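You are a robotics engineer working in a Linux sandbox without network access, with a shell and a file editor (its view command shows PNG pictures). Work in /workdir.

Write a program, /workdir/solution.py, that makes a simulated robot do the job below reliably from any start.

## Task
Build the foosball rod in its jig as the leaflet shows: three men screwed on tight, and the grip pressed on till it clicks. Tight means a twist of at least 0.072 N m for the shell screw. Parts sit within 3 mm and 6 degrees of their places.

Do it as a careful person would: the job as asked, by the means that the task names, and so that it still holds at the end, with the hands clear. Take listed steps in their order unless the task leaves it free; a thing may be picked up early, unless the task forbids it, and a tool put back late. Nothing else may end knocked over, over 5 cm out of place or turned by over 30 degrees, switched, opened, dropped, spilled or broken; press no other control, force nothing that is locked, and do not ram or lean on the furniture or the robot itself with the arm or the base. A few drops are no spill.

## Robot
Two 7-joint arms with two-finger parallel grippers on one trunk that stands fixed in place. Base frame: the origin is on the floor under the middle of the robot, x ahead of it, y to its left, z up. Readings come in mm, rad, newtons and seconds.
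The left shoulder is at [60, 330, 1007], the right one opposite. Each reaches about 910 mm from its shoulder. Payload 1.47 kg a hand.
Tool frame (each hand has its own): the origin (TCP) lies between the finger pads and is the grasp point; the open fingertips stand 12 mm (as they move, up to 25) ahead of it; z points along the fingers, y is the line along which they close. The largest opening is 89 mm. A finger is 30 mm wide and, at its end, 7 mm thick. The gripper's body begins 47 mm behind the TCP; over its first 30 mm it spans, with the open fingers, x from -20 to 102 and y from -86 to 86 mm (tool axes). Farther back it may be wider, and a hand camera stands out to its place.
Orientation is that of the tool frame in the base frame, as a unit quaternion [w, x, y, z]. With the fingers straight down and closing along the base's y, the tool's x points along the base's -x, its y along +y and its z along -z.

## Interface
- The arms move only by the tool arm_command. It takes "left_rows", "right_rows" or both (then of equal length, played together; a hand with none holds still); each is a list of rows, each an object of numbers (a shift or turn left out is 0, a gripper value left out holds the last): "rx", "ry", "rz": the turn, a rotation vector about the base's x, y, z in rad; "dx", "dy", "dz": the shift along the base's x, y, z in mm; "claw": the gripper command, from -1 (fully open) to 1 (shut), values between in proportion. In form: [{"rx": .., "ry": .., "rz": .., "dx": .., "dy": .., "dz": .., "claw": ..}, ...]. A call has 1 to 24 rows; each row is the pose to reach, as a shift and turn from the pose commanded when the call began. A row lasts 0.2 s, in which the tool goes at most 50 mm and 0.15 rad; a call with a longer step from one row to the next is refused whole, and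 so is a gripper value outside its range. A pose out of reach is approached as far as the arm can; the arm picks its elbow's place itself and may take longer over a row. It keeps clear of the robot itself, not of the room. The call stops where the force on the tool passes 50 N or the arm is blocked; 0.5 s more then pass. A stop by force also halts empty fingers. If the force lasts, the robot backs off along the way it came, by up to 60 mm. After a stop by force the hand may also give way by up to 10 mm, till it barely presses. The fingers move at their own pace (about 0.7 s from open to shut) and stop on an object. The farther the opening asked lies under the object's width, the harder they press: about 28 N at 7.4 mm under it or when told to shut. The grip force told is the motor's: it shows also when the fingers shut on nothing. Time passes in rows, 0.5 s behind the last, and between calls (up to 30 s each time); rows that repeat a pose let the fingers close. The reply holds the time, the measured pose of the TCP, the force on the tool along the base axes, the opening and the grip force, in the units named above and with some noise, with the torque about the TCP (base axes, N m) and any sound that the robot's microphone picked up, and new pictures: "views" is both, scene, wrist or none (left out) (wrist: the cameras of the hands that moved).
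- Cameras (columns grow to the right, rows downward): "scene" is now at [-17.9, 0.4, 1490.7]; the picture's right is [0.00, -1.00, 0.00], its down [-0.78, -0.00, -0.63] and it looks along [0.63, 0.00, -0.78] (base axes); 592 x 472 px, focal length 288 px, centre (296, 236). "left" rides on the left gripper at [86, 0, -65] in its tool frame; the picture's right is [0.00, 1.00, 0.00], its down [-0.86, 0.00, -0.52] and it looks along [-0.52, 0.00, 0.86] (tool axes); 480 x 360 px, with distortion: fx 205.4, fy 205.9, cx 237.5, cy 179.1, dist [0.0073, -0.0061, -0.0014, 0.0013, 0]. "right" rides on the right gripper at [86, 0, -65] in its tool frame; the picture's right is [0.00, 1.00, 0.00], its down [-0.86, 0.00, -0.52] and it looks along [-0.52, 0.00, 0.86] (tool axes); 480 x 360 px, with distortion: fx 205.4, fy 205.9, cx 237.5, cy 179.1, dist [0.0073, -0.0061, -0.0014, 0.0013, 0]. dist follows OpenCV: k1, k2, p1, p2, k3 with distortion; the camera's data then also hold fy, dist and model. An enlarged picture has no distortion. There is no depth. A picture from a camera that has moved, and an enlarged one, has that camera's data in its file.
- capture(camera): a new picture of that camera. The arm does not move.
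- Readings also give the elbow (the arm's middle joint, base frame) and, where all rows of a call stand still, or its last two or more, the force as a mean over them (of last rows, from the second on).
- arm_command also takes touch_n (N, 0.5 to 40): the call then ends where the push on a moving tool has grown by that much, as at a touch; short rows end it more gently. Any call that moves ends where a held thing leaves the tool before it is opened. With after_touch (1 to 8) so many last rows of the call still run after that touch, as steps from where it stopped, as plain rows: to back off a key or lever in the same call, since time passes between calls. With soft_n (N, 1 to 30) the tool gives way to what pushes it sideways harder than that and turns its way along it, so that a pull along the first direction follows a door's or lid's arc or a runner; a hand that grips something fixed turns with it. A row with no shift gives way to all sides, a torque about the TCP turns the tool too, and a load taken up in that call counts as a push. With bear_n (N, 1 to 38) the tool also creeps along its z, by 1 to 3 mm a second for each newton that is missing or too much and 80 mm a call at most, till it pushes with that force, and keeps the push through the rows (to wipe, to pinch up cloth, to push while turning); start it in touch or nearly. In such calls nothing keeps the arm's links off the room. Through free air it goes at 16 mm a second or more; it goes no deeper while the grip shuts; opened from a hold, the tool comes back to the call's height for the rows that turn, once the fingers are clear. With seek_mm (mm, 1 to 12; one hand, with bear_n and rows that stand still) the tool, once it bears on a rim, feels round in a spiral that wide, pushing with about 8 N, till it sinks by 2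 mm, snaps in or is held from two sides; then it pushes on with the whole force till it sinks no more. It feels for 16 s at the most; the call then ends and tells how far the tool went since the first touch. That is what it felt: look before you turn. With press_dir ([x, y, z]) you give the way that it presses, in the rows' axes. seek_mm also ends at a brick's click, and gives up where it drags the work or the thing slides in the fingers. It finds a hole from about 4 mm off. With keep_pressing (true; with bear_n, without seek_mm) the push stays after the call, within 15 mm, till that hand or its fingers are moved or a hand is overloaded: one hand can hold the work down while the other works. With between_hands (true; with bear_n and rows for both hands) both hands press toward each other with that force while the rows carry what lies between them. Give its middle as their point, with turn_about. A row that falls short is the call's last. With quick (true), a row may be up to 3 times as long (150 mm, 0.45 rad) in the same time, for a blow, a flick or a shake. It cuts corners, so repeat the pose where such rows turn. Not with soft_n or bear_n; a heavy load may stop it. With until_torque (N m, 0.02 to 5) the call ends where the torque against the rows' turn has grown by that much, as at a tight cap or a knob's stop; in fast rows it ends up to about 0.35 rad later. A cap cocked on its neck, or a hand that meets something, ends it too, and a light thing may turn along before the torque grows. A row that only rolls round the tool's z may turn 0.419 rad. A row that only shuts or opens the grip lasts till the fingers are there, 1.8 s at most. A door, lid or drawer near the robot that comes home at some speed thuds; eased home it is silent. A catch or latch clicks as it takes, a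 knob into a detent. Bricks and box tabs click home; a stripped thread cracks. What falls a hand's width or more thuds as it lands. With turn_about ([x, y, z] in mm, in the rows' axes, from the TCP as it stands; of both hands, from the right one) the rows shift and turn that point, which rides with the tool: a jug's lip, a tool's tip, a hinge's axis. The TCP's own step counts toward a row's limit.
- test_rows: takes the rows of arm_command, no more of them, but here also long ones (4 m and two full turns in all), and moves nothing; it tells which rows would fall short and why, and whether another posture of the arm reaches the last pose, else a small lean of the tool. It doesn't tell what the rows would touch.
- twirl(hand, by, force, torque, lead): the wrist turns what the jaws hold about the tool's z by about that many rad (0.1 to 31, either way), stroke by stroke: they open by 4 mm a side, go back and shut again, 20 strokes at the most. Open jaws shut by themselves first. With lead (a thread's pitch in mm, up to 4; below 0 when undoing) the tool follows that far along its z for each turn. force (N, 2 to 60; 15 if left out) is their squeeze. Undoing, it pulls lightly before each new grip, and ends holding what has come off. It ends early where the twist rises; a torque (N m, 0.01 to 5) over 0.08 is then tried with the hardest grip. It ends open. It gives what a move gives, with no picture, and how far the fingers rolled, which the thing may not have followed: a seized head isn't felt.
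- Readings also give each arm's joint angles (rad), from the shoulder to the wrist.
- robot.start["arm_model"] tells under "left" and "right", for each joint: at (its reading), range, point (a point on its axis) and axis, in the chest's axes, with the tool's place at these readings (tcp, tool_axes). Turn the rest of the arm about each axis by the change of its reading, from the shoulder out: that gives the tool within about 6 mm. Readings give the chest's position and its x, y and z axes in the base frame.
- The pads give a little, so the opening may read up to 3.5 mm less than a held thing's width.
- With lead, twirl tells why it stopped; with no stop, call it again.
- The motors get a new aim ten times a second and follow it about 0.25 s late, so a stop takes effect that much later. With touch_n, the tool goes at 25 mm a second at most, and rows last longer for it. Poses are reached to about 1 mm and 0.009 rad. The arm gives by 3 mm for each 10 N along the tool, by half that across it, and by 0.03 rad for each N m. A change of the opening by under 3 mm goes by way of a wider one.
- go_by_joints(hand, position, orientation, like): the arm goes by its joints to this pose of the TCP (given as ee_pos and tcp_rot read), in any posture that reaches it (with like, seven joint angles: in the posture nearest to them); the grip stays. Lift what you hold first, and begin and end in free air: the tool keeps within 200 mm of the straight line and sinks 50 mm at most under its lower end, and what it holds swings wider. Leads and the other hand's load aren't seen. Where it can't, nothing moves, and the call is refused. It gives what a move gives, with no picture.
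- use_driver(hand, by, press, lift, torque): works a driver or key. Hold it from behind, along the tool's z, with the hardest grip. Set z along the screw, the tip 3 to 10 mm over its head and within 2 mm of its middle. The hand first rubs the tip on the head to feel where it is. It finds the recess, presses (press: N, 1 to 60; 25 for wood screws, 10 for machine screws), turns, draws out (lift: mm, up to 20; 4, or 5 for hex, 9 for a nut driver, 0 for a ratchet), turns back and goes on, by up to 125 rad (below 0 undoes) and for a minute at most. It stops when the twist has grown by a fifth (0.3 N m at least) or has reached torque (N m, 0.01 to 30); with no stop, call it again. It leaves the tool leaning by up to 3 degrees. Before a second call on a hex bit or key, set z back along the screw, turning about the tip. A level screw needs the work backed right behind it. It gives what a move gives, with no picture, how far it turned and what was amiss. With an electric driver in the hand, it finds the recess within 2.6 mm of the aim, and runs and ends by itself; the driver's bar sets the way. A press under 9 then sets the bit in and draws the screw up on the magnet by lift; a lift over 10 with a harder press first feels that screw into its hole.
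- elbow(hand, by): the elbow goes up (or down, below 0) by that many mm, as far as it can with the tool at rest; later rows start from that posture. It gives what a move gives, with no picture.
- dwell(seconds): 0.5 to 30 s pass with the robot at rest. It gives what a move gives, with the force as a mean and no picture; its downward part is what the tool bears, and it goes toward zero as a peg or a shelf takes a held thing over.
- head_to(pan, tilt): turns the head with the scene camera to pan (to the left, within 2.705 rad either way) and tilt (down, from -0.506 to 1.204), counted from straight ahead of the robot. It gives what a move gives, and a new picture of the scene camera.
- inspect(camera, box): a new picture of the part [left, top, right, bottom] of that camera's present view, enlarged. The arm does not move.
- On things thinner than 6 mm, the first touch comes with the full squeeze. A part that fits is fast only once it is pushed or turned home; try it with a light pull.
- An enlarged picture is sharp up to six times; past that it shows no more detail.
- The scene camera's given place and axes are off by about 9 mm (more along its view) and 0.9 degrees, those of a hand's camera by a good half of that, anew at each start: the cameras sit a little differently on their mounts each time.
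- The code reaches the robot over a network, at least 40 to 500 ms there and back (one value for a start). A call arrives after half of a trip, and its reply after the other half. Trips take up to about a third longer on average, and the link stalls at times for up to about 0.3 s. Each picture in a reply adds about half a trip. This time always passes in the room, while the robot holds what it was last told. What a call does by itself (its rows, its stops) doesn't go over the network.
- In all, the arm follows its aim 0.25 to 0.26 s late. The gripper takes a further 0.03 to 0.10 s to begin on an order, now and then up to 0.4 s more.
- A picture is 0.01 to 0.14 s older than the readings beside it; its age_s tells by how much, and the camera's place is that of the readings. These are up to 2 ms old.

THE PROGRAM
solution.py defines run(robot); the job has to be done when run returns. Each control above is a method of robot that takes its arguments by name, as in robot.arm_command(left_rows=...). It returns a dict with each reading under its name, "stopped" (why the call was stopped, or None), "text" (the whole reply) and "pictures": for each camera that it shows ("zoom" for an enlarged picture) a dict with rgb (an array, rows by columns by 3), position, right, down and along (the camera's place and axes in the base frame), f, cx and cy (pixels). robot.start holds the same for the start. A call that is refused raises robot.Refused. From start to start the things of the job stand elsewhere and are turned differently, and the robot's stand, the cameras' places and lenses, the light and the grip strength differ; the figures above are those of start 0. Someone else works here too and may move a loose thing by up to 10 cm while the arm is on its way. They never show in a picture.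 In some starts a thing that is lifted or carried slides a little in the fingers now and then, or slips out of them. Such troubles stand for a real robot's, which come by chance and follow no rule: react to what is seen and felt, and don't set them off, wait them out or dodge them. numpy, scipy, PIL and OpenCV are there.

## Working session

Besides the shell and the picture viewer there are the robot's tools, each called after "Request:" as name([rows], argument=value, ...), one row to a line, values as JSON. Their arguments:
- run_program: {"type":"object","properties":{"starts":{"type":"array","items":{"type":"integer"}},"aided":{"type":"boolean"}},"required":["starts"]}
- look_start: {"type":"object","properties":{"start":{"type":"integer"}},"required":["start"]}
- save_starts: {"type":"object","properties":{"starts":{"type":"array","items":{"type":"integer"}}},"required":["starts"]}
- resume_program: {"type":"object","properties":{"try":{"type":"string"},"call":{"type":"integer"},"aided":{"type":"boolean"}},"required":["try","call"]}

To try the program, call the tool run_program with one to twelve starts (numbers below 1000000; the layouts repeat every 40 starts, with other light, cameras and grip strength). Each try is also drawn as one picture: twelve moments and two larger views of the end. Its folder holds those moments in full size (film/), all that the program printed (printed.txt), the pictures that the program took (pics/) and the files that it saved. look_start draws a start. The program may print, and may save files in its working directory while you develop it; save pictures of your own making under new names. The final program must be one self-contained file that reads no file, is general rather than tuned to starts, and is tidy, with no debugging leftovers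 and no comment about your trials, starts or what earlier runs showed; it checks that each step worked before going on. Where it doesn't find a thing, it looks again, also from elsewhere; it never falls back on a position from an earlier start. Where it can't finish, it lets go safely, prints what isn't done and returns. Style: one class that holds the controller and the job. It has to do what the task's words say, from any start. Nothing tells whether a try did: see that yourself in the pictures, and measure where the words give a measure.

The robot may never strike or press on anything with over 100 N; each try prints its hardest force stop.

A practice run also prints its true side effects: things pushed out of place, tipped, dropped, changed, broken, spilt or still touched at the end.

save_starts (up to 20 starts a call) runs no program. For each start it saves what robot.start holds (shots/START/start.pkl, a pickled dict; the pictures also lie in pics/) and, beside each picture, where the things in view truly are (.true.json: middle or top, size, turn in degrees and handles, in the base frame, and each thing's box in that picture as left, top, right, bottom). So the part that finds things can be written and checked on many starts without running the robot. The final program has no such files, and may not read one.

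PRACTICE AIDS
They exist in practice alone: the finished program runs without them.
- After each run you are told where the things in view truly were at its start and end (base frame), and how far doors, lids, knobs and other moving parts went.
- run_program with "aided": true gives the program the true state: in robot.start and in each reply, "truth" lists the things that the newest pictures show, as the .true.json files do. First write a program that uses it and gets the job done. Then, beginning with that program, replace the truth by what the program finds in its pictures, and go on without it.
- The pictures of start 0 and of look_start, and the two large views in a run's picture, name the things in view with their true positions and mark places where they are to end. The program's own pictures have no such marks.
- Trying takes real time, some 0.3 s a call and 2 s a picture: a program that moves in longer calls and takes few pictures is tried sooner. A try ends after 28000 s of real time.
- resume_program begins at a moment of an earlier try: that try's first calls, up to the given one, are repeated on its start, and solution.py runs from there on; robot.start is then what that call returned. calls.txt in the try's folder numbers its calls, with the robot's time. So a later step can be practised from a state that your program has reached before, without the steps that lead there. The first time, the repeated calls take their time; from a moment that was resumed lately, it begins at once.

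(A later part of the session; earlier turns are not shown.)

```bash
cd /workdir; cat dev/p2_models.py
```

```text
# ------------------------------------------------------- the jig and its parts
# The jig's frame: the origin is on the plate under the rod's axis, at the
# middle nest; x points from the men's feet to their heads, y to the rod's stop.

USUAL_HEIGHT = 760.0  # of the plate above the floor; only a first guess for the search
PLATE_THICK = 18.0
NESTS = (-190.0, 0.0, 190.0)
LABELS = np.array([(-87.0, y, 0.0) for y in NESTS])
LABEL_SIZE = (11.0, 26.0)
BOLTS = [*product((-81, 44), (-95, 95), [0]), (-149, 86, -5), (-149, 194, -5), (121, -200, -14), (121, 200, -14)]
STOP_FACE = 451.4
SHELL_THICK = 12.4
HOLE = np.array([-19.0, 0.0, SHELL_THICK])
NEST_CORNER = np.array([23.0, 16.0, -SHELL_THICK])  # the corner of a back shell that enters its nest first
NEST_TILT = np.array([-0.11, 0.065, 0.0])
PECKS = [np.vstack([(0, 0), ring(*circle)]) for circle in ((0, 1), (1.3, 5), (1.3, 5, np.pi), (2.6, 10))]  # round the aim
ROD_LENGTH, ROD_RADIUS = 900.0, 8.0
ROD_ON_REST = np.array([121.0, 0.0, 2.0])
GRIP_LENGTH, GRIP_WIDTH, GRIP_DEPTH = 110.0, 31.0, 60.0
SCREW_LENGTH, HEAD_HEIGHT, HEAD_RADIUS, SHANK_RADIUS = 26.0, 4.0, 4.5, 2.5
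TWIST = 0.13  # N m; well over the 0.072 that counts as tight
WIND_UP = 1.2  # N m for each rad that the hand gives while the screw stands still
TABLE = ((-213.0, 330.0), (-625.0, 625.0))
FIXTURES = [  # x range, y range, top
    ((-94, 61), (-250, 250), 0.0),  # the plate
    ((-25, 25), (250, 470), 0.0),  # its arm
    ((-25, 25), (451, 470), 30.0),  # the stop
    ((111, 131), (-282, 282), -14.5),  # the rod's rest
    ((102, 140), (258, 282), 6.0),
    ((102, 140), (-282, -258), 6.0),
    ((-164, -134), (78, 202), -5.0),  # the screw holder
] + [((-36, 28), (y + a, y + b), 3.5) for y in NESTS for a, b in ((-23.5, -16.5), (16.5, 23.5))]
NAMES = {"back": "back shell", "front": "front shell", "rod": "rod", "screw": "screw", "grip": "grip",
         "driver": "screwdriver"}
KIT = {"back": 3, "front": 3, "grip": 1, "driver": 1, "screw": 3}
SHELLS = ("back", "front")
ATTEMPTS, SWEEPS = 7, 6


def half_man(side):
    """The convex pieces of a shell: torso, head, legs and the black foot.

    The origin is on the rod's axis, x points to the head, z from back to front.
    """
    rim = []
    for inset, z in ((0.0, 0.0), (0.0, SHELL_THICK - 0.5), (0.5, SHELL_THICK)):
        for x, y, radius, quarter in ((18.0, 11.05, 5.0, 0), (-27.0, 13.05, 3.0, 1)):
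            for angle in (quarter + np.linspace(0, 1, 4)) * np.pi / 2:
                a, b = x + (radius - inset) * np.cos(angle), y + (radius - inset) * np.sin(angle)
                rim += [(a, b, z), (a, -b, z)]
    head = np.vstack([np.c_[ring(11.1 * np.cos(a), 24) + (32.4, 0), np.full(24, 10.5 * np.sin(a))]
                      for a in np.linspace(0, 1.4, 7)])
    legs = np.vstack([corners([-30], (-10.1, 10.1), (0, 5.3)), corners([-62], (-7.6, 7.6), (0, 5.3))])
    foot = corners((-77, -62), (-11, 11), (0, 6.5))
    return [part * (1, 1, side) for part in (np.array(rim), head, legs, foot)]


def make_model(parts, covers=(), marks=(), real=None, channel=redness, contrast=7.0, spacing=1.5, slack=0.4):
    """parts give the outline, covers only hide it, marks are light patches on the upper face."""
    return Record(parts=list(parts), covers=list(covers), marks=list(marks), channel=channel,
                  contrast=contrast, spacing=spacing, slack=slack,
                  real=real or (lambda points: np.ones(len(points), bool)))


def off_groove(points):
    return (np.abs(points[:, 0]) > 9.5) | (np.abs(points[:, 2]) > 9.5)


def filled(points, step=3.0):
    """A cloud that covers the surface of a convex body."""
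    hull = ConvexHull(points)
    cloud = []
    for a, b, c in points[hull.simplices]:
        count = int(max(np.linalg.norm(b - a), np.linalg.norm(c - a), np.linalg.norm(c - b)) / step) + 1
        i, j = np.nonzero(np.add.outer(np.arange(count + 1), np.arange(count + 1)) <= count)
        cloud.append(a + np.outer(i / count, b - a) + np.outer(j / count, c - a))
    cloud = np.vstack(cloud)
    return cloud[np.unique(np.round(cloud / step * 1.5), axis=0, return_index=True)[1]]


FRONT, BACK = half_man(1), half_man(-1)
STRIPE = np.array([(x, y, SHELL_THICK + 0.1) for x, y in ((0.9, -14.6), (8.1, -14.6), (8.1, 14.6), (0.9, 14.6))])
PEG = np.vstack([np.c_[ring(2.5, 8) + (16, 0), np.full(8, z)] for z in (0, 6)])
OCTAGON = GRIP_WIDTH / 2 / np.cos(np.pi / 8)
GRIP = lathe([(-55, OCTAGON - 2), (-53, OCTAGON), (53, OCTAGON), (55, OCTAGON - 2)], 8, np.pi / 8)
SCREW_HEAD = lathe([(22, HEAD_RADIUS), (24.7, HEAD_RADIUS), (26, 3.4)])
SCREW_SHANK = lathe([(0, 2.0), (0.6, SHANK_RADIUS), (22, SHANK_RADIUS)])
ROD = lathe([(-450, ROD_RADIUS), (450, ROD_RADIUS)], 12)
BUMPER = lathe([(415, 11.5), (440, 11.5)], 24)
DRIVER_TIP, HANDLE_WIDTH = np.array([103.0, 0.0, 0.0]), 33.0
BLADE_END = [(88, 3), (99, 2.5), (103, 0.6)]
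DRIVER = [lathe([(-102, 6), (-100, 12), (-96, 15.5), (-90, 16.6), (-60, 16.6), (-42, 15.8), (-20, 12.6)], 24),
          lathe([(-20, 12.6), (-9, 13.8), (-4, 12.6), (-1, 9.5), (0, 5)], 24),
          lathe([(0, 3), *BLADE_END], 12)]
BODIES = {"back": BACK + [PEG], "front": FRONT, "grip": [GRIP], "screw": [SCREW_HEAD, SCREW_SHANK],
          "rod": [ROD, BUMPER], "driver": DRIVER}
NOT_RED = {**BODIES, "back": BACK[3:], "front": [FRONT[3], STRIPE], "grip": []}
CLOUDS = {kind: np.vstack([filled(part, 6.0 if kind == "rod" else 3.0) for part in parts])
          for kind, parts in BODIES.items()}
FIXTURE_BODIES = [corners(x, y, (-PLATE_THICK, top)) for x, y, top in FIXTURES]
FIXTURE_MARKS = ([label + corners((-7, 7), (-15, 15), [0]) for label in LABELS]
                 + [bolt + np.c_[ring(4.5, 8), np.ones(8)] for bolt in BOLTS])
FIXTURE_CLOUD = np.vstack([filled(body, 5.0) for body in FIXTURE_BODIES])
LEAFLET = np.array([(x, y, z) for x, z in ((0, 0), (145, 0), (145, 268)) for y in (-213, 213)], float)
LEAFLET_CLOUD = filled(LEAFLET, 9.0)
MODELS = {
    "back": make_model(BACK[:3], [BACK[3], PEG], real=off_groove),
    "front": make_model(FRONT[:3], [FRONT[3]], [STRIPE], real=off_groove),
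    "grip": make_model([GRIP]),
    "far screw": make_model([SCREW_HEAD, SCREW_SHANK], channel=whiteness, contrast=8.0, spacing=0.8),
    "standing screw": make_model([SCREW_HEAD, SCREW_SHANK], channel=colours_of, contrast=8.0, spacing=0.8),
    "screw": make_model([SCREW_HEAD, SCREW_SHANK * (1, 0.88, 0.88)], channel=tints_of, contrast=3.0, spacing=0.8),
    "shank": make_model([SCREW_SHANK], [SCREW_HEAD], channel=colours_of, contrast=8.0, spacing=0.8),
    "driver": make_model(DRIVER, channel=colours_of, contrast=6.0, slack=1.0),
    "blade": make_model([lathe([(55, 3), *BLADE_END], 16)], [lathe([(0, 3), (55, 3)], 16)],
                        channel=colours_of, contrast=2.5, spacing=0.8),
    "bumper": make_model([BUMPER, lathe([(440, ROD_RADIUS), (449, ROD_RADIUS), (450, 7)], 24)],
                         [lathe([(300, ROD_RADIUS), (415, ROD_RADIUS)], 24)], channel=colours_of, contrast=6.0),
}
IN_HAND = {  # the model that shows how a thing sits in the fingers, how freely and how far it may have moved
    "screw": ("shank", (0.5, 0.6, 0.8, 0.001, 0.03, 0.03), 4),
    "driver": ("driver", (0.7, 0.8, 2.0, 0.001, 0.03, 0.015), 4),
    **{kind: (kind, (3, 0.3, 2, 0.005, 0.1, 0.005), 8) for kind in ("back", "front", "grip")},
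}
SEARCH = {  # the maps that show a thing, each with the thing's points on it; the search's step, pitches and rolls
    "screw": ([(steel_map, np.vstack([lathe([(x, 1.0) for x in range(1, 22, 3)], 2), lathe([(24, 3.0)], 6)]))],
              1.5, (-np.pi / 2, -1.05, -0.75, -0.4, -0.09, 0.5, np.pi / 2), [0]),
    "grip": ([(red_map, filled(GRIP * 0.92, 13))], 3.0, (0, 0.35, 0.7), (0, np.pi / 8)),
    "driver": ([(orange_map, lathe([(-97, 7), (-92, 10)], 6)), (orange_map, lathe([(-14, 8), (-7, 8)], 6)),
                (rubber_map, lathe([(x, 11) for x in (-72, -58, -44)], 6))], 3.5, (-0.45, -0.2, 0.05, 0.3), [0]),
    **{kind: ([(red_map, np.vstack([filled(part, 10) for part in BODIES[kind][:3]]))],
              3.0, (-0.35, 0, 0.35), np.arange(4) * np.pi / 2) for kind in SHELLS},
}
STANDING = turn((0, -np.pi / 2, 0))
DRIVER_IN_HAND = pose((-55.9, 0, 28.2), turn((0, np.pi + 0.27, 0)))


def make_thing(kind, place, share=1.0, stray=False, done=False):
    """share tells how much of its outline shows; a stray one has turned up where it was not before."""
    return Record(kind=kind, pose=place, share=share, stray=stray, sure=True, done=done)


def laid(kind, rotation):
    """The pose in which a thing, so turned, touches the plane z = 0."""
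    return pose(-UP * (CLOUDS[kind] @ rotation[2]).min(), rotation)


RESTING = {"screw": pose(UP * 1.7, turn((0, -0.11, 0))), "driver": laid("driver", turn((0, 0.07, 0))),
           **{kind: laid(kind, np.eye(3)) for kind in (*SHELLS, "grip")}}


def middle_of(thing):
    return apply(thing.pose, CLOUDS[thing.kind].mean(0))


def is_standing(thing):
    return thing.kind == "screw" and thing.pose[2, 0] > 0.95


def upper_roll(thing):
    """The turn about a thing's length that takes its z to the side that faces up."""
    roll = np.arctan2(-thing.pose[2, 1], thing.pose[2, 2])
    return np.round(roll / (np.pi / 2)) * np.pi / 2 if thing.kind in SHELLS else roll


def is_overturned(thing):
    return thing.kind in SHELLS and upper_roll(thing) != 0


def resting(thing):
    """How a thing would rest on the plane z = 0, with the side up that is up now."""
    if is_overturned(thing):
        return laid(thing.kind, turn((-upper_roll(thing), 0, 0)))
    return laid("screw", STANDING) if is_standing(thing) else RESTING[thing.kind]


def toppling(shell):
    """A pose on the plane z = 0, within reach of an overturned shell's, from which it falls right side up."""
    if np.cos(upper_roll(shell)) < -0.5:
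        return pose((-49, 0, 0)) @ laid(shell.kind, turn((0, -1.2, 0)))
    return laid(shell.kind, turn((-0.85 * np.sign(upper_roll(shell)), 0, 0)))


def level_freedom(thing, shift):
    """How freely the pose of a thing is fitted that may have slid and turned on its floor."""
    return (0.2, shift, shift, 0.001, 0.001, 0.001) if is_standing(thing) else (shift, shift, 0.2, 0.003, 0.003, 0.1)


def rolled_up(thing):
    """A thing's pose, with its z near the top if it is round."""
    roll = 0 if thing.kind in SHELLS else np.round(upper_roll(thing) / (np.pi / 4)) * np.pi / 4
    return thing.pose @ pose(rotation=turn((roll, 0, 0)))


def come_to_rest(screw, floor):
    """The pose near a screw's in which it lies or stands on a level floor."""
    level = flat((0, 0, floor), yaw_of(screw.pose)) @ resting(screw)
    return shifted(level, (middle_of(screw) - middle_of(make_thing("screw", level))) * (1, 1, 0))


# ------------------------------------------------------------------- the robot

HANDS = ("left", "right")
SIDE = {"left": 1.0, "right": -1.0}
CAMERAS = HANDS + ("scene",)
SHOULDER = {hand: np.array([60.0, 330.0 * SIDE[hand], 1007.0]) for hand in HANDS}
PARKING = {hand: np.array([300.0, 560.0 * SIDE[hand], 1060.0]) for hand in HANDS}
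FULL_OPENING = 89.0
SWING_SAG = 50.0
DRAG_LEANS = ((0, 0), (0, 10), (0.3, 14), (0.5, 14), (0.6, 14), (0.7, 14))  # pitch, and the offset on the fingertip
FINGER_MARGIN = np.array([[-1.0], [1.0]])
WRIST_BACK, WRIST_ASIDE, ARM_REACH = 247.0, 76.0, 637.0


def make_row(start, goal, opening=None):
    values = np.r_[goal[:3, 3] - start[:3, 3], turn_vector(goal[:3, :3] @ start[:3, :3].T)]
    row = dict(zip(("dx", "dy", "dz", "rx", "ry", "rz"), values.tolist()))
    if opening is not None:
        row["claw"] = float(1 - 2 * opening / FULL_OPENING)
    return row


def finger_reach(opening):
    """How far the fingertips stand ahead of the TCP."""
    return np.interp(opening, [0, 16, 32, 45, 60, 75, 89], [24.6, 25.3, 24.8, 23.7, 21.3, 17.5, 12.4])


def finger_boxes(opening):
    """Low and high corners of the boxes that hold the fingers, in the tool's frame."""
    tip, inner = finger_reach(opening), opening / 2
    boxes = []
    for width, thick, start, end in ((15, 7, 0, 38), (9, 13, 8, 38), (12, 24, 34, 75)):
        for side in (-1, 1):
            y = sorted((side * inner, side * (inner + thick)))
            boxes.append(((-width, y[0], tip - end), (width, y[1], tip - start)))
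    return np.array(boxes, float)


@lru_cache
def hand_boxes(opening):
    body = [((-22, -60, -80), (22, 60, -40)), ((-45, -45, -260), (45, 45, -75)),
            ((20, -45, -110), (110, 45, -47))]
    return np.concatenate([finger_boxes(opening), body])


def box_corners(box):
    return corners(*np.transpose(box))


@lru_cache
def hand_corners(opening):
    """The corners of the hand's boxes, those of the two fingertips first."""
    return np.vstack([box_corners(box) for box in hand_boxes(opening)])


def tree_of(points):
    return cKDTree(points, balanced_tree=False, compact_nodes=False)


def box_clearance(boxes, points):
    """The least distance from the points to the boxes; below 0 where one is inside."""
    if not len(points):
        return 99.0
    beyond = np.maximum(boxes[:, None, 0] - points, points - boxes[:, None, 1])
    return float((np.linalg.norm(np.maximum(beyond, 0), axis=2) + np.minimum(beyond.max(2), 0)).min())


# ---------------------------------------------------------------- recognition

def find_label(view, frame, window, step):
    """The pixel at the middle of the FOOT label that lies near the frame's origin, or None."""
    half = np.array(LABEL_SIZE) / 2
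    size, rim = np.round(2 * half[::-1] / step).astype(int), int(round(1.5 / step))
    pattern = np.zeros(size + 2 * rim, np.float32)
    pattern[rim:-rim, rim:-rim] = 1
    matches = []
    for height in np.arange(-(window // 8), window // 8 + 1) * 6:
        grid = plan_grid(shifted(frame, UP * height), half + window + 3, step)
        colours, seen = plan_picture([view], grid)
        white = cv2.morphologyEx(colours.min(2), cv2.MORPH_CLOSE, np.ones((rim * 3 // 4 * 2 + 1,) * 2, np.uint8))
        _, score, _, (column, row) = cv2.minMaxLoc(cv2.matchTemplate(white, pattern, cv2.TM_CCOEFF_NORMED))
        if seen[row:row + pattern.shape[0], column:column + pattern.shape[1]].all():
            matches.append((score, grid[0, 0], white, column + rim, row + rim))
    if not matches or max(match[0] for match in matches) < 0.65:
        return None
    _, origin, white, column, row = max(matches, key=lambda match: match[0])

    def edge(profile, guess):
        """Where the profile falls fastest near the guess."""
        fall = -np.gradient(cv2.GaussianBlur(profile[None], (0, 0), 1.0)[0])
        low = max(guess - rim + 1, 1)
        k = low + int(np.argmax(fall[low:min(guess + rim - 1, len(fall) - 1)]))
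        return step * (k + np.clip(peak_offset(*fall[k - 1:k + 2]), -1, 1))

    # The label's near edge is not used: the plate's bright rim runs beside it.
    x = edge(white[row + rim // 2:row + size[0] - rim // 2].mean(0), column + size[1]) - half[0]
    along = white[:, column + rim:column + size[1] - rim].mean(1)
    first, last = edge(-along, row), edge(along, row + size[0])
    if abs(last - first - LABEL_SIZE[1]) > 1.0 + 1.5 / pixels_per_mm(view, frame[:3, 3]):
        return None
    return project(view, origin + frame[:3, :3] @ (x, (first + last) / 2, 0))


def turned_patterns(pattern, count, span=2 * np.pi):
    """A square pattern turned about its middle, with each turn's angle."""
    middle = (pattern.shape[0] - 1) / 2
    for angle in (np.arange(count) - count // 2) * span / count:
        matrix = cv2.getRotationMatrix2D((middle, middle), -np.degrees(angle), 1.0)
        yield angle, cv2.warpAffine(pattern, matrix, pattern.shape)


def best_matches(image, pattern, count, span=2 * np.pi):
    """For each pixel the best score of the turned pattern there, and that turn."""
    best, angles = np.full(image.shape, -np.inf, np.float32), np.zeros(image.shape)
    for angle, turned in turned_patterns(pattern, count, span):
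        score = cv2.filter2D(image, -1, turned, borderType=cv2.BORDER_CONSTANT)
        angles[score > best] = angle
        best = np.maximum(best, score)
    return best, angles


def footprint(parts, radius, step, margin, holes=()):
    """A pattern that sums to 1 on the parts' plan and counts a margin round it against it."""
    size = int(radius / step)
    mask = np.zeros((2 * size + 1, 2 * size + 1), np.uint8)
    for value, bodies in ((1, parts), (0, holes)):
        for body in bodies:
            hull = cv2.convexHull(np.round((body[:, :2] / step + size) * 16).astype(np.int32))
            cv2.fillConvexPoly(mask, hull, value, shift=4)
    around = cv2.dilate(mask, np.ones((3, 3), np.uint8), iterations=round(margin / step)) - mask
    return (mask / mask.sum() - 0.5 * around / around.sum()).astype(np.float32)


def find_jig(view, height):
    """A first pose of the jig, from its wooden outline in the scene picture."""
    step = 4.0
    grid = plan_grid(flat((650, 0, height), 0), (500, 900), step)
    colours, _ = plan_picture([view], grid)
    red, green, blue = np.moveaxis(colours, 2, 0)
    wood = ((green > 1.25 * blue) & (red > green) & (red < 1.7 * green) & (green > 50)).astype(np.float32)
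    pattern = footprint([corners(x, y, [0]) for x, y, _ in FIXTURES[:2]], 500, step, 16)
    score, angles = best_matches(wood, pattern, 41, 1.2)
    best = np.unravel_index(np.argmax(score), score.shape)
    return flat(grid[best], angles[best]) if score[best] > 0.45 else None


def has_stripe(views, place):
    points = apply(place, corners((3, 4.5, 6), np.linspace(-10, 10, 6), [SHELL_THICK]))
    beside = apply(place, corners((-9, -6), np.linspace(-10, 10, 6), [SHELL_THICK]))
    stripe, seen = plan_picture(views, points[None])
    face, face_seen = plan_picture(views, beside[None])
    if not (seen.any() and face_seen.any()):
        return False
    return bool(np.median(stripe[seen][:, 1]) > 1.2 * np.median(face[face_seen][:, 1]) + 15
                and np.median(redness(stripe)[seen]) < 0.5 * np.median(redness(face)[face_seen]))


def find_red_parts(views, frame, half, support):
    """The shells and grips that lie round a frame's origin; support gives the height under a point."""
    step = 2.0
    grid = plan_grid(shifted(frame, UP * 8), half, step)
    colours, _ = plan_picture(views, grid)
    red = np.clip((redness(colours) - 15) / 25, 0, 1) * (colours[..., 1] - colours[..., 2] < 0.22 * colours[..., 0])
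    red = red.astype(np.float32)
    guesses = []
    for shape, parts in (("shell", BACK[:3]), ("grip", [GRIP])):
        score, angles = best_matches(red, footprint(parts, 76, step, 8), 36)
        peaks = (score > 0.5) & (score == cv2.dilate(score, np.ones((9, 9), np.uint8)))
        guesses += [(score[i], shape, grid[i], angles[i] + yaw_of(frame)) for i in zip(*np.nonzero(peaks))]
    found = []
    for _, shape, point, yaw in sorted(guesses, key=lambda guess: -guess[0])[:40]:
        body = apply(flat(point, yaw), (-5, 0, 0))
        if any(thing.share > 0.8 and thing.tree.query(body)[0] < 14 for thing in found):
            continue
        showing = [view for view in views if in_picture(view, project(view, point), -20)]
        for kind in ("grip",) if shape == "grip" else ("back", "front"):
            middle = support(point) + (SHELL_THICK if shape == "shell" else GRIP_WIDTH) / 2
            start = at_height(showing[0], project(showing[0], point), middle) if showing else point
            place, share = fit_outline(showing, MODELS[kind], flat((*start[:2], support(point)), yaw) @ RESTING[kind],
                                       (10, 10, 0.1, 0.001, 0.001, 0.2), (7, 4, 2, 1))
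            if share > 0.5 and (kind == "grip" or has_stripe(showing, flat(
                    (*place[:2, 3], support(point)), yaw_of(place))) == (kind == "front")):
                found.append(Record(kind=kind, pose=place, share=share, tree=cKDTree(apply(place, CLOUDS[kind]))))
    things = []
    for thing in sorted(found, key=lambda thing: -thing.share):
        core = apply(thing.pose, [(x, 0, 0) for x in (-40, -20, 0, 20)])
        if all(np.sum(other.tree.query(core)[0] < 16) < 2 for other in things):
            things.append(thing)
    return [make_thing(thing.kind, thing.pose) for thing in things]


def bore_contrast(view, end):
    """How much darker a grip's end is within than at its rim: near 0 on the closed end, 0.2 or more on the bore."""
    red = cv2.GaussianBlur(np.log(view.rgb[..., 0] + 10.0), (0, 0), 1.5)
    rim, core = (sample(red, project(view, apply(end, lathe([(0, radius) for radius in radii], 24)))[None])
                 for radii in ((10.8, 12), (2, 4, 6)))
    return np.median(rim) - np.percentile(core, 20)


def bodies_of(kind, place):
    return [apply(place, body) for body in BODIES[kind]]


def find_screws(views, frame, half, support, known):
    """The screws that stand round a frame's origin, the likeliest first; known are the bodies of other things."""
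    found = []
    for view in views:
        scale = middle_scale(view, frame[2, 3])
        white = cv2.GaussianBlur(whiteness(view.rgb), (0, 0), 0.5 * scale)
        wide, narrow = disc(7 * scale), disc(2 * scale)
        relief = cv2.morphologyEx(cv2.morphologyEx(white, cv2.MORPH_CLOSE, narrow), cv2.MORPH_TOPHAT, wide)
        bright = (relief > np.maximum(22, 0.5 * cv2.dilate(relief, narrow))).astype(np.uint8)
        bright[silhouette(view, view.hidden + known) > 0] = 0
        _, labels, stats, middles = cv2.connectedComponentsWithStats(bright)
        areas = stats[:, cv2.CC_STAT_AREA] / scale ** 2
        for label in np.nonzero((areas > 30) & (areas < 320))[0]:
            point, blob = at_height(view, middles[label], frame[2, 3] + 10), labels == label
            if np.any(np.abs(apply(inverse(frame), point)[:2]) > half):
                continue
            mask = blob.astype(np.uint8)
            around = cv2.dilate(mask, wide) > cv2.dilate(mask, narrow)
            red, _, blue = view.rgb[blob].mean(0)
            if red < 1.6 * blue and np.percentile(white[around], 80) < np.median(white[blob]) - 25:
                guess = pose(at_height(view, middles[label], support(point) + 16) - UP * 16, STANDING)
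                place, _ = fit_outline([view], MODELS["far screw"], guess, (0.01, 1.5, 1.5, 0.001, 0.001, 0.001), (1.5, 1))
                cover = silhouette(view, bodies_of("screw", place)) > 0
                found.append((np.sum(cover & blob) / np.sum(cover | blob), place))
    return [make_thing("screw", place) for overlap, place in sorted(found, key=lambda fit: -fit[0]) if overlap > 0.4]


def off_table(views, grid, size):
    """Where a patch of at least this many cells lacks the table's tint."""
    colours, seen = plan_picture(views, grid)
    tint = np.log((colours[..., 2] + 8) / (colours[..., 0] + 8))
    odd = seen & (tint < 0.4 * np.percentile(tint[seen], 70))
    return cv2.morphologyEx(odd.astype(np.uint8), cv2.MORPH_OPEN, np.ones((size, size), np.uint8)) > 0


def find_leaflet(views, table):
    """The pose of the leaflet's stand behind the rod's rest, from its lower edge, or None."""
    grid = plan_grid(table @ pose((246, 0, 0)), (84, 450), 3.0)
    paper = off_table(views, grid, 7)
    rows = max(np.split(np.arange(len(paper)), np.nonzero(paper.sum(1) < 8)[0]), key=len)[1:]
    if len(rows) < 100:
        return None
    edge = apply(inverse(table), grid[rows, paper[rows].argmax(1)])
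    inner = edge[len(edge) // 5:-len(edge) // 5]
    slope, offset = np.polyfit(inner[:, 1], inner[:, 0], 1)
    along = edge[edge[:, 0] < offset + slope * edge[:, 1] + 12, 1]
    half = LEAFLET[:, 1].max() / np.hypot(1, slope)
    y = along.max() - half if slope > 0 else along.min() + half
    return table @ flat((offset + slope * y, y, 0), -np.arctan(slope))


def find_drivers(views, frame, half, support):
    """The screwdriver, told by its handle's orange ends and dark middle; a list of one or none."""
    step, turns = 3.0, 72
    grid = plan_grid(shifted(frame, UP * 20), half, step)
    colours, seen = plan_picture(views, grid)
    red, green, blue = np.moveaxis(colours, 2, 0)
    orange = (red > 1.55 * green) & (red > 2 * blue) & (green - blue > 0.12 * red)
    dark = off_table(views, grid, 1) & (colours.max(2) < np.median(colours.max(2)[seen])) & (red < 1.7 * blue)
    ends, middle = ([corners(x, (-y, y), [0]) for x, y in spans]
                    for spans in ([((-49, -35), 13), ((27, 49), 12)], [((-31, 22), 14)]))
    scores = np.array([[cv2.filter2D(mask.astype(np.float32), -1, turned)
                        for _, turned in turned_patterns(footprint(parts, 63, step, 9), turns)]
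                       for mask, parts in ((orange, ends), (dark, middle))])
    score = np.sqrt(np.maximum(scores, 0).prod(0))
    index, row, column = np.unravel_index(np.argmax(score), score.shape)
    point, yaw = grid[row, column], 2 * np.pi * index / turns + yaw_of(frame)
    fits = [fit_outline(views, MODELS["driver"], flat((*point[:2], support(point)), way) @ pose((51, 0, 0)) @ RESTING["driver"],
                        (8, 8, 0.1, 0.001, 0.001, 0.1), (8, 4, 2, 1)) for way in (yaw, yaw + np.pi)]
    place, share = max(fits, key=lambda fit: fit[1])
    return [make_thing("driver", place)] if score.max() > 0.25 and share > 0.5 else []


def find_patches(views, kind, frame, half, known):
    """Points round a frame's origin where stuff of a kind shows that no known body explains; the largest first."""
    layers, step, _, _ = SEARCH[kind]
    peaks = []
    for view in views:
        scale = middle_scale(view, frame[2, 3])
        image = np.max([stuff(view.rgb, scale) for stuff, _ in layers], 0)
        image = cv2.morphologyEx(image, cv2.MORPH_OPEN, disc(scale))
        image[cv2.dilate(silhouette(view, view.hidden + known), disc(2 * scale)) > 0] = 0
        density = cv2.GaussianBlur(image, (0, 0), 4 * step * scale, borderType=cv2.BORDER_CONSTANT)
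        for row, column in np.argwhere((density > 0.15) & (density == cv2.dilate(density, disc(4)))):
            peaks.append((density[row, column], at_height(view, (column, row), frame[2, 3] + PLATE_THICK)))
    return [point for _, point in sorted(peaks, key=lambda peak: -peak[0])
            if np.all(np.abs(apply(inverse(frame), point)[:2]) < half)]


def search_pose(views, kind, centre, support, known):
    """The thing of a kind, lying anyhow near a point, that fits several views best; and how well, up to 2."""
    layers, step, pitches, rolls = SEARCH[kind]
    cloud, span = np.vstack([points for _, points in layers]), 16
    middle = cloud.mean(0)
    rim = int(np.linalg.norm(cloud - middle, axis=1).max() / step) + 1
    axis = np.arange(-rim - span, rim + span + 1) * step
    grid = centre + np.stack(np.meshgrid(axis, axis, axis, indexing="ij"), -1)
    images, fits = {stuff: [] for stuff, _ in layers}, []
    for stuff, view in product(images, views):
        scale = pixels_per_mm(view, centre)
        image = cv2.GaussianBlur(stuff(view.rgb, scale), (0, 0), 0.4 * step * scale)
        image[silhouette(view, view.hidden + known) > 0] = 0.3
        image[[0, -1]] = image[:, [0, -1]] = 0.3
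        images[stuff].append(image)

    def shown(stuff, places):
        seen = np.mean([sample(image, project(view, places)) for view, image in zip(views, images[stuff])], 0)
        return seen * (places[..., 2] > support(places) - 2)

    def fit(guess, freedom, bonus=0.0):
        reaches = np.array([3, 2, 1, 0.5, 0.25]) * step + 0.3
        thing = make_thing(kind, *fit_outline(views, MODELS[kind], guess, freedom, reaches), stray=True)
        thing.pose = rolled_up(thing)
        match = np.mean([shown(stuff, apply(thing.pose, points[None])).mean() for stuff, points in layers])
        fits.append((thing, thing.share + match + bonus - 0.1 * is_overturned(thing)))

    volumes = {stuff: sliding_window_view(shown(stuff, grid.reshape(len(axis), -1, 3)).reshape(grid.shape[:3]),
                                          (2 * span + 1,) * 3) for stuff in images}
    for roll in rolls:
        guesses = []
        for yaw, pitch in product(np.arange(36) * np.pi / 18, pitches):
            rotation, score = turn(UP * yaw) @ turn((0, pitch, 0)) @ turn((roll, 0, 0)), 1.0
            for stuff, points in layers:
                cells = np.round((points - middle) @ rotation.T / step).astype(int) + rim
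                score = score * sum(volumes[stuff][tuple(cell)] for cell in cells)
            best = np.unravel_index(np.argmax(score), score.shape)
            guesses.append((score[best], pose(grid[tuple(np.add(best, rim))] - rotation @ middle, rotation)))
        for _ in range(4 if len(rolls) > 1 else 8):
            guess = max(guesses, key=lambda guess: guess[0])[1]
            guesses = [other for other in guesses if other[1][:3, 0] @ guess[:3, 0] < 0.96]
            fit(guess, [2 * step] * 3 + [0.4, 0.25, 0.2])
    for screw, _ in list(fits) if kind == "screw" else []:
        fit(come_to_rest(screw, support(middle_of(screw))), level_freedom(screw, 3.0), 0.15)
    return max(fits, key=lambda fit: fit[1])


def find_clutter(views, table, known):
    """Points of whatever else lies on the table."""
    height = 32.0
    grid = plan_grid(table @ pose((*np.mean(TABLE, 1), height / 2)), np.ptp(TABLE, axis=1) / 2 - 12, 3.0)
    hidden = [grown(body, 5) for body in known]
    points = grid[off_table([Record(**{**vars(view), "hidden": hidden}) for view in views], grid, 4)]
    return np.vstack([points + UP * z for z in (-height / 4, height / 8, height / 2)])
```

```bash
cd /workdir; cat dev/p3_core.py
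```

```text
def reach_margin(hand, tool, wrist_flipped=False):
    """How much farther the arm could stretch at this pose of the tool."""
    toward = tool[:3, 3] - WRIST_BACK * tool[:3, 2] - SHOULDER[hand]
    aside = unit(toward - (toward @ tool[:3, 2]) * tool[:3, 2])
    return ARM_REACH - np.linalg.norm(toward + WRIST_ASIDE * (aside if wrist_flipped else -aside))


def raised(hand, tool, lift):
    """The pose lifted, and drawn in where the arm would be too short for that."""
    higher = shifted(tool, UP * lift)
    short = min(reach_margin(hand, tool), 25) - reach_margin(hand, higher)
    return shifted(higher, 1.5 * max(short, 0) * unit((SHOULDER[hand] - tool[:3, 3]) * (1, 1, 0)))


def bearing(hand, tool):
    """The direction from the shoulder to the wrist."""
    x, y, _ = tool[:3, 3] - WRIST_BACK * tool[:3, 2] - SHOULDER[hand]
    return np.arctan2(y, x)


def wrist_twist(hand, tool):
    return wrap(heading_and_lean(tool)[0] - bearing(hand, tool))


def within_reach(hand, tool):
    """The arm gets there with the last joint off its stops and the wrist still bent."""
    toward = unit(tool[:3, 3] - WRIST_BACK * tool[:3, 2] - SHOULDER[hand])
    margin = reach_margin(hand, tool)
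    return (6 < margin < ARM_REACH - 170 and abs(wrist_twist(hand, tool)) < 2.65
            and np.arcsin(toward @ tool[:3, 2]) < np.interp(margin, (0, 100, 300), (0.85, 0.5, 0.15)))


def strain(hand, tool):
    return 0.15 * abs(wrist_twist(hand, tool)) + max(25 - reach_margin(hand, tool), 0) / 25


def grasp_options(thing, square):
    """Ways to grip a resting thing: cost, tool pose and the width between the fingers.

    Square ones hold it as it has to be held to be fitted or used.
    """
    frame = thing.pose @ pose(rotation=turn((upper_roll(thing), 0, 0)))
    headings, rolls = (0, np.pi), (0, 0.1, -0.1)
    pitches = [(pitch, 0) for pitch in np.linspace(-0.6, 0.6, 9)]  # each with the grasp's offset across the pads
    depths, least, lift = (12.0, 7.0), 3.5, 1.5
    if is_standing(thing):
        frame, headings, rolls = pose(apply(thing.pose, (24, 0, 0))), np.arange(24) * np.pi / 12, [0]
        spots, depths, least = [(0, (0, 0, 0), 2 * HEAD_RADIUS)], (6.0, 4.0), 4.0
    elif thing.kind == "screw":
        spots, rolls, depths, least, lift = [(0, (24, 0, 0), 2 * HEAD_RADIUS)], (0, 0.15, -0.15), [6.0], 1.0, 0.3
        if square:  # with the fingers' lower corner, so that the hand can stand it up
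            headings, rolls, pitches = [np.pi], [0], [(1.0, 12), (1.1, 12)]
        else:
            headings = np.add.outer(headings, (0, 0.3, -0.3)).ravel()
            pitches = [(0.09, 0), (0.09, 12), (0.09, -12), (-0.09, 12), (-0.09, -12), (0.5, 12), (-0.5, -12)]
            spots.append((1.0, (SCREW_LENGTH / 2, 0, 0), SCREW_LENGTH))
    elif thing.kind == "driver":
        spots = [(abs(x + 58) / 10, (x, 0, 0), HANDLE_WIDTH) for x in (-58, -48, -75)[:1 if square else 3]]
        rolls = np.linspace(-0.45, 0.45, 7)
        if square:
            headings, pitches, depths = [np.pi], [(-0.27, 0)], [12.0]
    elif thing.kind == "grip":
        spots = [(abs(x + 15) / 40, (x, 0, 0), GRIP_WIDTH) for x in (-15, 0, -30, 15, 30)[:3 if square else 5]]
        rolls, least, lift = np.linspace(-0.44, 0.44, 9), 3.0, 1.1
        if square:
            headings, pitches = [np.pi], pitches[2:-2]
    else:
        torso = apply(inverse(frame) @ thing.pose, BODIES[thing.kind][0])
        width, top, least = np.ptp(torso[:, 1]), torso[:, 2].max(), 1.0
        y = torso[:, 1].max() - width / 2
        spots = [(abs(x + 5) / 40, (x, y, top), width) for x in ((-5, -15, 5, -25) if width > 20 else (-20, -5))]
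        if width > 20:
            spots += [(2.0, (39, 0, top), 22.0), (2.0, (-56, 0, top), 23.0)]
        if square and is_overturned(thing):
            spots = []
        elif square:
            headings, rolls, pitches = [0], [0], [(0, 0), (0.12, 0), (-0.12, 0)]
            spots = [(0, (-26, 0, top), width)]
            if thing.kind == "back":
                spots, depths, lift = [(abs(x + 2) / 40, (x, 0, top), width) for x in (-2, -14)], [12.0], 4.8
        elif is_overturned(thing):
            pitches.append((1.1, 8))
    cloud = apply(thing.pose, CLOUDS[thing.kind])
    floors = [(normal, (cloud @ normal).min() + lift) for normal in (UP, frame[:3, 2])]
    for (cost, point, width), heading, (pitch, aside), roll, depth in product(spots, headings, pitches, rolls, depths):
        rotation = frame[:3, :3] @ tool_axes(heading + (width == SCREW_LENGTH) * np.pi / 2) @ turn((roll, 0, 0)) @ turn((0, pitch, 0))
        tool = pose(apply(frame, point) + rotation @ (aside, 0, depth - finger_reach(width)), rotation)
        tips = apply(tool, corners((-15, 15), np.array([-1, 1]) * (width / 2 + 11), [finger_reach(width)]))
        if rotation[2, 2] < -0.3:
            back = max(0, *((level - (tips @ normal).min()) / -(rotation[:, 2] @ normal) for normal, level in floors))
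            if depth - back >= least and (depth == depths[0] or back == 0):
                lean = np.abs(np.arcsin(rotation[2, :2])) @ (3, 5)
                yield cost + lean + abs(aside) / 12 + (depths[0] - depth) / 4, tool @ pose((0, 0, -back)), width


def held_as(thing, tool):
    """The thing's pose in the tool's frame, once the pads have centred it and turned its sides square to them."""
    in_hand = inverse(tool) @ thing.pose
    if abs(in_hand[1, 0]) < 0.9:
        x, across = unit(in_hand[:3, 0] * (1, 0, 1)), np.array([0.0, 1.0, 0.0])
        if thing.kind in SHELLS and abs(in_hand[1, 2]) > 0.7:
            y = np.cross(across * np.sign(in_hand[1, 2]), x)
        else:
            y = across * np.copysign(1, in_hand[1, 1])
        in_hand[:3, :3] = np.c_[x, y, np.cross(x, y)]
    sides = apply(in_hand, np.vstack(BODIES[thing.kind][:4]))[:, 1]
    return shifted(in_hand, (0, -(sides.min() + sides.max()) / 2, 0))


def way_out(tool):
    """Upward, but without moving the fingers toward what lies between them."""
    return unit(UP - tool[2, 1] * tool[:3, 1])


def driving_pose(in_hand, tip, azimuth):
    """The tool's pose that holds the screwdriver upright on a point, the fingers pointing to azimuth."""
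    x, y, _ = STANDING.T @ in_hand[2, :3]
    rotation = turn(UP * (azimuth - np.arctan2(y, x))) @ STANDING.T
    return pose(tip - rotation @ DRIVER_TIP, rotation) @ inverse(in_hand)


def outward(hand, point):
    return np.arctan2(*(point - SHOULDER[hand])[1::-1])


def azimuth_of(tool):
    return np.arctan2(tool[1, 2], tool[0, 2])


def driving_span(hand, head):
    """How far the hand can circle round a screw to either side."""
    return max((span for span in np.arange(0.5, 1.12, 0.05) if reach_margin(
        hand, driving_pose(DRIVER_IN_HAND, head + UP * 10, outward(hand, head) + span), True) > 8), default=0.0)


def cheapest(plans):
    return min(filter(None, plans), key=lambda plan: plan.cost, default=None)


class Trouble(Exception):
    """A step has not worked."""


class Slipped(Trouble):
    """A thing has left the fingers."""


class OutOfReach(Trouble):
    """An arm has fallen short of a pose."""


class RodBuilder:
    """The controller and the job."""

    def __init__(self, robot):
        self.robot = robot
        self.readings = dict(robot.start)
        self.cameras = dict(robot.start["pictures"])
        self.mounts = {}
        for hand in HANDS:
            view = make_view(self.cameras[hand])
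            self.mounts[hand] = inverse(self.tool(hand)) @ pose(view.position, view.axes)
        self.mount_error = {camera: np.zeros(6) for camera in CAMERAS}
        self.sightings = []
        self.jig = None
        self.things = []
        self.surveyed = False
        self.last_seen = []
        self.leaflet = []
        self.clutter = np.zeros((0, 3))
        self.held = {hand: None for hand in HANDS}
        self.failed_grasps = []
        self.holes_tried = set()
        self.driver_home = None
        self.heard = ""

    # ---------------------------------------------------------------- readings

    def call(self, control, **arguments):
        reply = getattr(self.robot, control)(**arguments)
        self.readings.update(reply)
        self.heard += reply.get("heard", "")
        return reply

    def tool(self, hand):
        w, x, y, z = self.readings[hand + "_tcp_rot"]
        return pose(self.readings[hand + "_ee_pos"], Rotation.from_quat([x, y, z, w]).as_matrix())

    def opening(self, hand):
        return self.readings[hand + "_gripper_width"]

    def force(self, hand):
        return np.array(self.readings[hand + "_contact_force"])

    def in_jig(self, point):
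        return apply(inverse(self.jig), point)

    # ------------------------------------------------------------------ motion

    def path(self, hand, goal):
        """The poses on the way to a goal, by share of the way, and the turn that it takes."""
        start = self.tool(hand)
        (heading, lean), (end_heading, end_lean) = heading_and_lean(start), heading_and_lean(goal)
        twist = SIDE[hand] * self.readings[hand + "_joint angles"][6]
        twist += wrap(wrist_twist(hand, start) - twist)
        change = wrap(end_heading - heading)
        if abs(change) > 0.5:
            change = wrist_twist(hand, goal) - twist + bearing(hand, goal) - bearing(hand, start)

        def at(share):
            return pose(start[:3, 3] + share * (goal[:3, 3] - start[:3, 3]),
                        tool_axes(heading + share * change, lean + share * (end_lean - lean)))

        return at, np.hypot(change, 1.3 * np.linalg.norm(end_lean - lean))

    def move(self, goals, step=40.0, hold=0, opening=None, **options):
        """Moves the hands together in straight lines; gives why they stopped early, or None."""
        paths = {hand: self.path(hand, goal) for hand, goal in goals.items()}
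        count = max(max(angle / 0.13, np.linalg.norm(at(1)[:3, 3] - at(0)[:3, 3]) / step)
                    for at, angle in paths.values())
        shares = np.r_[np.linspace(0, 1, int(count) + 2), np.ones(hold)]
        for first in range(0, len(shares) - 1, 22):
            rows = {hand + "_rows": [make_row(at(shares[first]), at(share), opening)
                                     for share in shares[first + 1:first + 23]]
                    for hand, (at, _) in paths.items()}
            stopped = self.call("arm_command", **rows, **options)["stopped"]
            if stopped:
                return stopped
        return None

    def go(self, goals, **options):
        """A move through free air, which has to arrive."""
        for _ in range(3):
            stopped = self.move(goals, **options)
            self.check_load()
            if stopped and "force" in stopped:
                raise Trouble("a hand met something on its way")
            if all(gap(self.tool(hand), goal) < 5 for hand, goal in goals.items()):
                return
        raise OutOfReach("a pose is out of reach")

    def swing_to(self, hand, goal, wrist_bend=None):
        """Goes by the joints, which also brings the elbow back up."""
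        margins, margin = (0, 160, 330, 450), reach_margin(hand, goal)
        shoulder, elbow = (np.interp(margin, margins, angles)
                           for angles in ((1.1, 0.43, -0.06, -0.5), (0.7, 1.89, 2.56, 2.9)))
        like = [-SIDE[hand] * bearing(hand, goal), shoulder, 0, elbow, 0,
                wrist_bend or np.pi - shoulder - elbow, SIDE[hand] * wrist_twist(hand, goal)]
        x, y, z, w = Rotation.from_matrix(goal[:3, :3]).as_quat().tolist()
        try:
            self.call("go_by_joints", hand=hand, position=goal[:3, 3].tolist(), orientation=[w, x, y, z],
                      like=[float(angle) for angle in like])
        except self.robot.Refused:
            pass
        self.check_load()
        if gap(self.tool(hand), goal) > 10:
            self.go({hand: goal})

    def follow(self, hand, poses, **options):
        """Passes through poses that lie no more than a row apart."""
        start = self.tool(hand)
        return self.call("arm_command", **{hand + "_rows": [make_row(start, at) for at in poses]}, **options)["stopped"]

    def above(self, hand, tool, level):
        """The pose lifted until all that the hand carries is over a level."""
        return raised(hand, tool, max(level - self.lowest(hand, tool), 0.0))

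    def rise(self, hand, level):
        goal = self.above(hand, self.tool(hand), level)
        if gap(goal, self.tool(hand)) > 3:
            self.go({hand: goal}, step=30)

    def dip(self, hand, goal):
        """How much lower the hand's load hangs on the way to a goal than at both ends."""
        at, _ = self.path(hand, goal)
        hangs = np.array([at(share)[2, 3] - self.lowest(hand, at(share)) for share in np.linspace(0, 1, 9)])
        return np.max(hangs - np.linspace(hangs[0], hangs[-1], 9))

    def travel(self, hand, goal, opening=None, alone=True):
        """Up, across over whatever stands in between, and down to the goal."""
        other = HANDS[hand == "left"]
        if alone:
            self.park(other)
        level = self.top_between(self.tool(hand)[:3, 3], goal[:3, 3]) + 12
        if self.held[hand] or gap(self.tool(hand), goal) < 110:
            try:
                self.rise(hand, level + self.dip(hand, goal))
                self.go({hand: self.above(hand, goal, level + self.dip(hand, goal))}, opening=opening, hold=1)
                if gap(self.tool(hand), goal) > 3:
                    self.go({hand: goal}, step=15, hold=1)
                return
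            except OutOfReach:
                pass
        self.rise(hand, level + SWING_SAG)
        self.swing_to(hand, self.above(hand, goal, level + SWING_SAG))
        self.go({hand: goal}, step=25, opening=opening, hold=1)

    def park(self, *hands):
        for hand in hands:
            goal = pose(PARKING[hand], tool_axes(SIDE[hand] * np.pi / 2))
            if gap(self.tool(hand), goal) > 20:
                self.rise(hand, self.top_between(self.tool(hand)[:3, 3], PARKING[hand]) + 12 + SWING_SAG)
                self.swing_to(hand, goal)

    def lowest(self, hand, tool):
        points = hand_corners(30.0)
        if self.held[hand]:
            points = np.vstack([points, apply(self.held[hand].in_hand, CLOUDS[self.held[hand].kind])])
        return apply(tool, points)[:, 2].min()

    def top_between(self, start, end):
        if self.jig is None:
            return -np.inf
        points = self.obstacles()
        way = (end - start)[:2]
        share = np.clip((points[:, :2] - start[:2]) @ way / max(way @ way, 1e-9), 0, 1)
        near = np.linalg.norm(points[:, :2] - start[:2] - np.outer(share, way), axis=1) < 110
        near &= points[:, 2] < self.jig[2, 3] + 60
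        return points[near, 2].max(initial=self.jig[2, 3] + 15)

    def obstacles(self, but=None):
        held = [but, *self.held.values()]
        return np.vstack([apply(self.jig, FIXTURE_CLOUD), self.clutter] + [
            apply(thing.pose, CLOUDS[thing.kind]) for thing in self.things
            if not any(thing is other for other in held)])

    def check_load(self):
        for hand, thing in self.held.items():
            if thing and self.opening(hand) < thing.gripped_width - 3.5:
                thing.pose, self.held[hand] = self.held_pose(hand), None
                raise Slipped(f"the {NAMES[thing.kind]} slipped out of the {hand} hand")

    # ----------------------------------------------------------------- looking

    def aim(self, camera):
        """The camera's view as it stands now, without taking a picture."""
        picture = dict(self.cameras[camera])
        if camera in HANDS:
            place = self.tool(camera) @ self.mounts[camera]
            picture.update(zip(("right", "down", "along", "position"), place[:3].T))
        return make_view(picture, self.mount_error[camera])

    def enlarge(self, camera, middle, zoom):
        size = np.array(self.cameras[camera]["rgb"].shape[1::-1])
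        half = size / 2 / np.clip(zoom, 1, 6)
        middle = np.clip(middle, half, size - half)
        box = np.clip(np.round([*(middle - half), *(middle + half)]), 0, [*size, *size])
        picture = self.call("inspect", camera=camera, box=box.tolist())["pictures"]["zoom"]
        view = make_view(picture, self.mount_error[camera])
        if camera in HANDS:
            view.hidden = [apply(self.tool(camera), box_corners(box + FINGER_MARGIN))
                           for box in finger_boxes(self.opening(camera))]
        return view

    def look(self, camera, points):
        """An enlarged picture that holds these points."""
        view = self.aim(camera)
        size = np.array(view.rgb.shape[1::-1])
        pixels = np.clip(project(view, points), 0, size)
        low, high = pixels.min(0), pixels.max(0)
        return self.enlarge(camera, (low + high) / 2, (size / np.maximum(high - low, 1)).min())

    # ------------------------------------------------------------- calibration

    def sight_label(self, camera, index, window):
        frame = self.jig @ pose(LABELS[index])
        half = np.array(LABEL_SIZE) / 2 + window
        if not in_picture(self.aim(camera), project(self.aim(camera), frame[:3, 3]), 20):
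            return False
        view = self.look(camera, apply(frame, corners(*np.c_[-half, half], [0])))
        pixel = find_label(view, frame, window, 0.4 if camera == "scene" else 0.15)
        if pixel is not None:
            self.sightings.append((camera, {**view.picture, "rgb": None}, index, pixel))
            self.adjust()
        return pixel is not None

    def adjust(self):
        """Fits the jig's pose and the cameras' mounting errors to all sightings of its labels."""
        spread = np.array([5.0, 5.0, 5.0, 0.008, 0.008, 0.008])

        def misses(values):
            jig, errors = flat(values[:3], values[3]), dict(zip(CAMERAS, values[4:].reshape(3, 6)))
            result = [errors[camera] / spread / (1.5 if camera == "scene" else 1) for camera in CAMERAS]
            result.append([(values[2] - USUAL_HEIGHT) / 15, values[3]])
            for camera, picture, index, pixel in self.sightings:
                view, label = make_view(picture, errors[camera]), apply(jig, LABELS[index])
                miss = (project(view, label) - pixel) / 0.6
                result.append(miss / (1 + (miss / 4) ** 2) ** 0.25)
            return np.concatenate(result)

        first = np.r_[self.jig[:3, 3], yaw_of(self.jig), np.ravel([self.mount_error[c] for c in CAMERAS])]
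        values = least_squares(misses, first, x_scale=np.r_[3, 3, 3, 0.006, np.tile(spread, 3)]).x
        self.jig = flat(values[:3], values[3])
        self.mount_error = dict(zip(CAMERAS, values[4:].reshape(3, 6)))

    def turn_head(self, pan, tilt):
        self.cameras["scene"] = self.call("head_to", pan=pan, tilt=tilt)["pictures"]["scene"]

    def locate_jig(self):
        for pan, tilt in ((0.0, 0.85), (0.4, 0.85), (-0.4, 0.85), (0.0, 0.6)):
            self.turn_head(pan, tilt)
            self.jig, self.sightings = find_jig(self.aim("scene"), USUAL_HEIGHT), []
            if self.jig is not None and sum(self.sight_label("scene", i, 45) for i in (1, 0, 2)) >= 2:
                return
        self.jig = None
        raise Trouble("the jig is not to be seen")

    def calibrate(self, hand):
        """Looks at two of the jig's labels from all round, to learn how the hand's camera sits."""
        pair = (1, 1 + int(SIDE[hand]))
        middle = apply(self.jig, LABELS[list(pair)].mean(0))
        heading, count = outward(hand, middle), 0
        for index, (twist, lean, distance) in enumerate((
                (2.3, 0, 240), (0.8, 0.35, 170), (-0.8, -0.35, 260), (-2.3, 0, 170),
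                (-1.5, 0.3, 220), (0, 0, 170), (1.5, -0.3, 220))):
            rotation = tool_axes(heading - SIDE[hand] * twist, turn(UP * heading)[:, 0] * lean)
            tool = pose(middle - rotation @ apply(self.mounts[hand], (0, 0, distance)), rotation)
            if within_reach(hand, tool):
                self.travel(hand, tool)
                self.call("dwell", seconds=0.5)
                for label in pair:
                    count += self.sight_label(hand, label, np.interp(count, (0, 2, 5), (40, 32, 8)))
            if count >= 8:
                return
        raise Trouble(f"the {hand} camera does not find the jig's labels")

    def table_views(self):
        """The whole table in enlarged pictures of the scene camera."""
        view = self.aim("scene")
        pixels = project(view, apply(self.jig, corners(*TABLE, [-PLATE_THICK])))
        size = np.array(view.rgb.shape[1::-1])
        low, high = np.clip(pixels.min(0) - 4, 0, size), np.clip(pixels.max(0) + 4, 0, size)
        zoom = min(size[1] / (high[1] - low[1]), 4.5)
        width = size[0] / zoom
        count = int(np.ceil((high[0] - low[0] - 12) / (width - 12)))
        return [self.enlarge("scene", (column, (low[1] + high[1]) / 2), zoom)
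                for column in np.linspace(low[0] + width / 2, high[0] - width / 2, count)]
```

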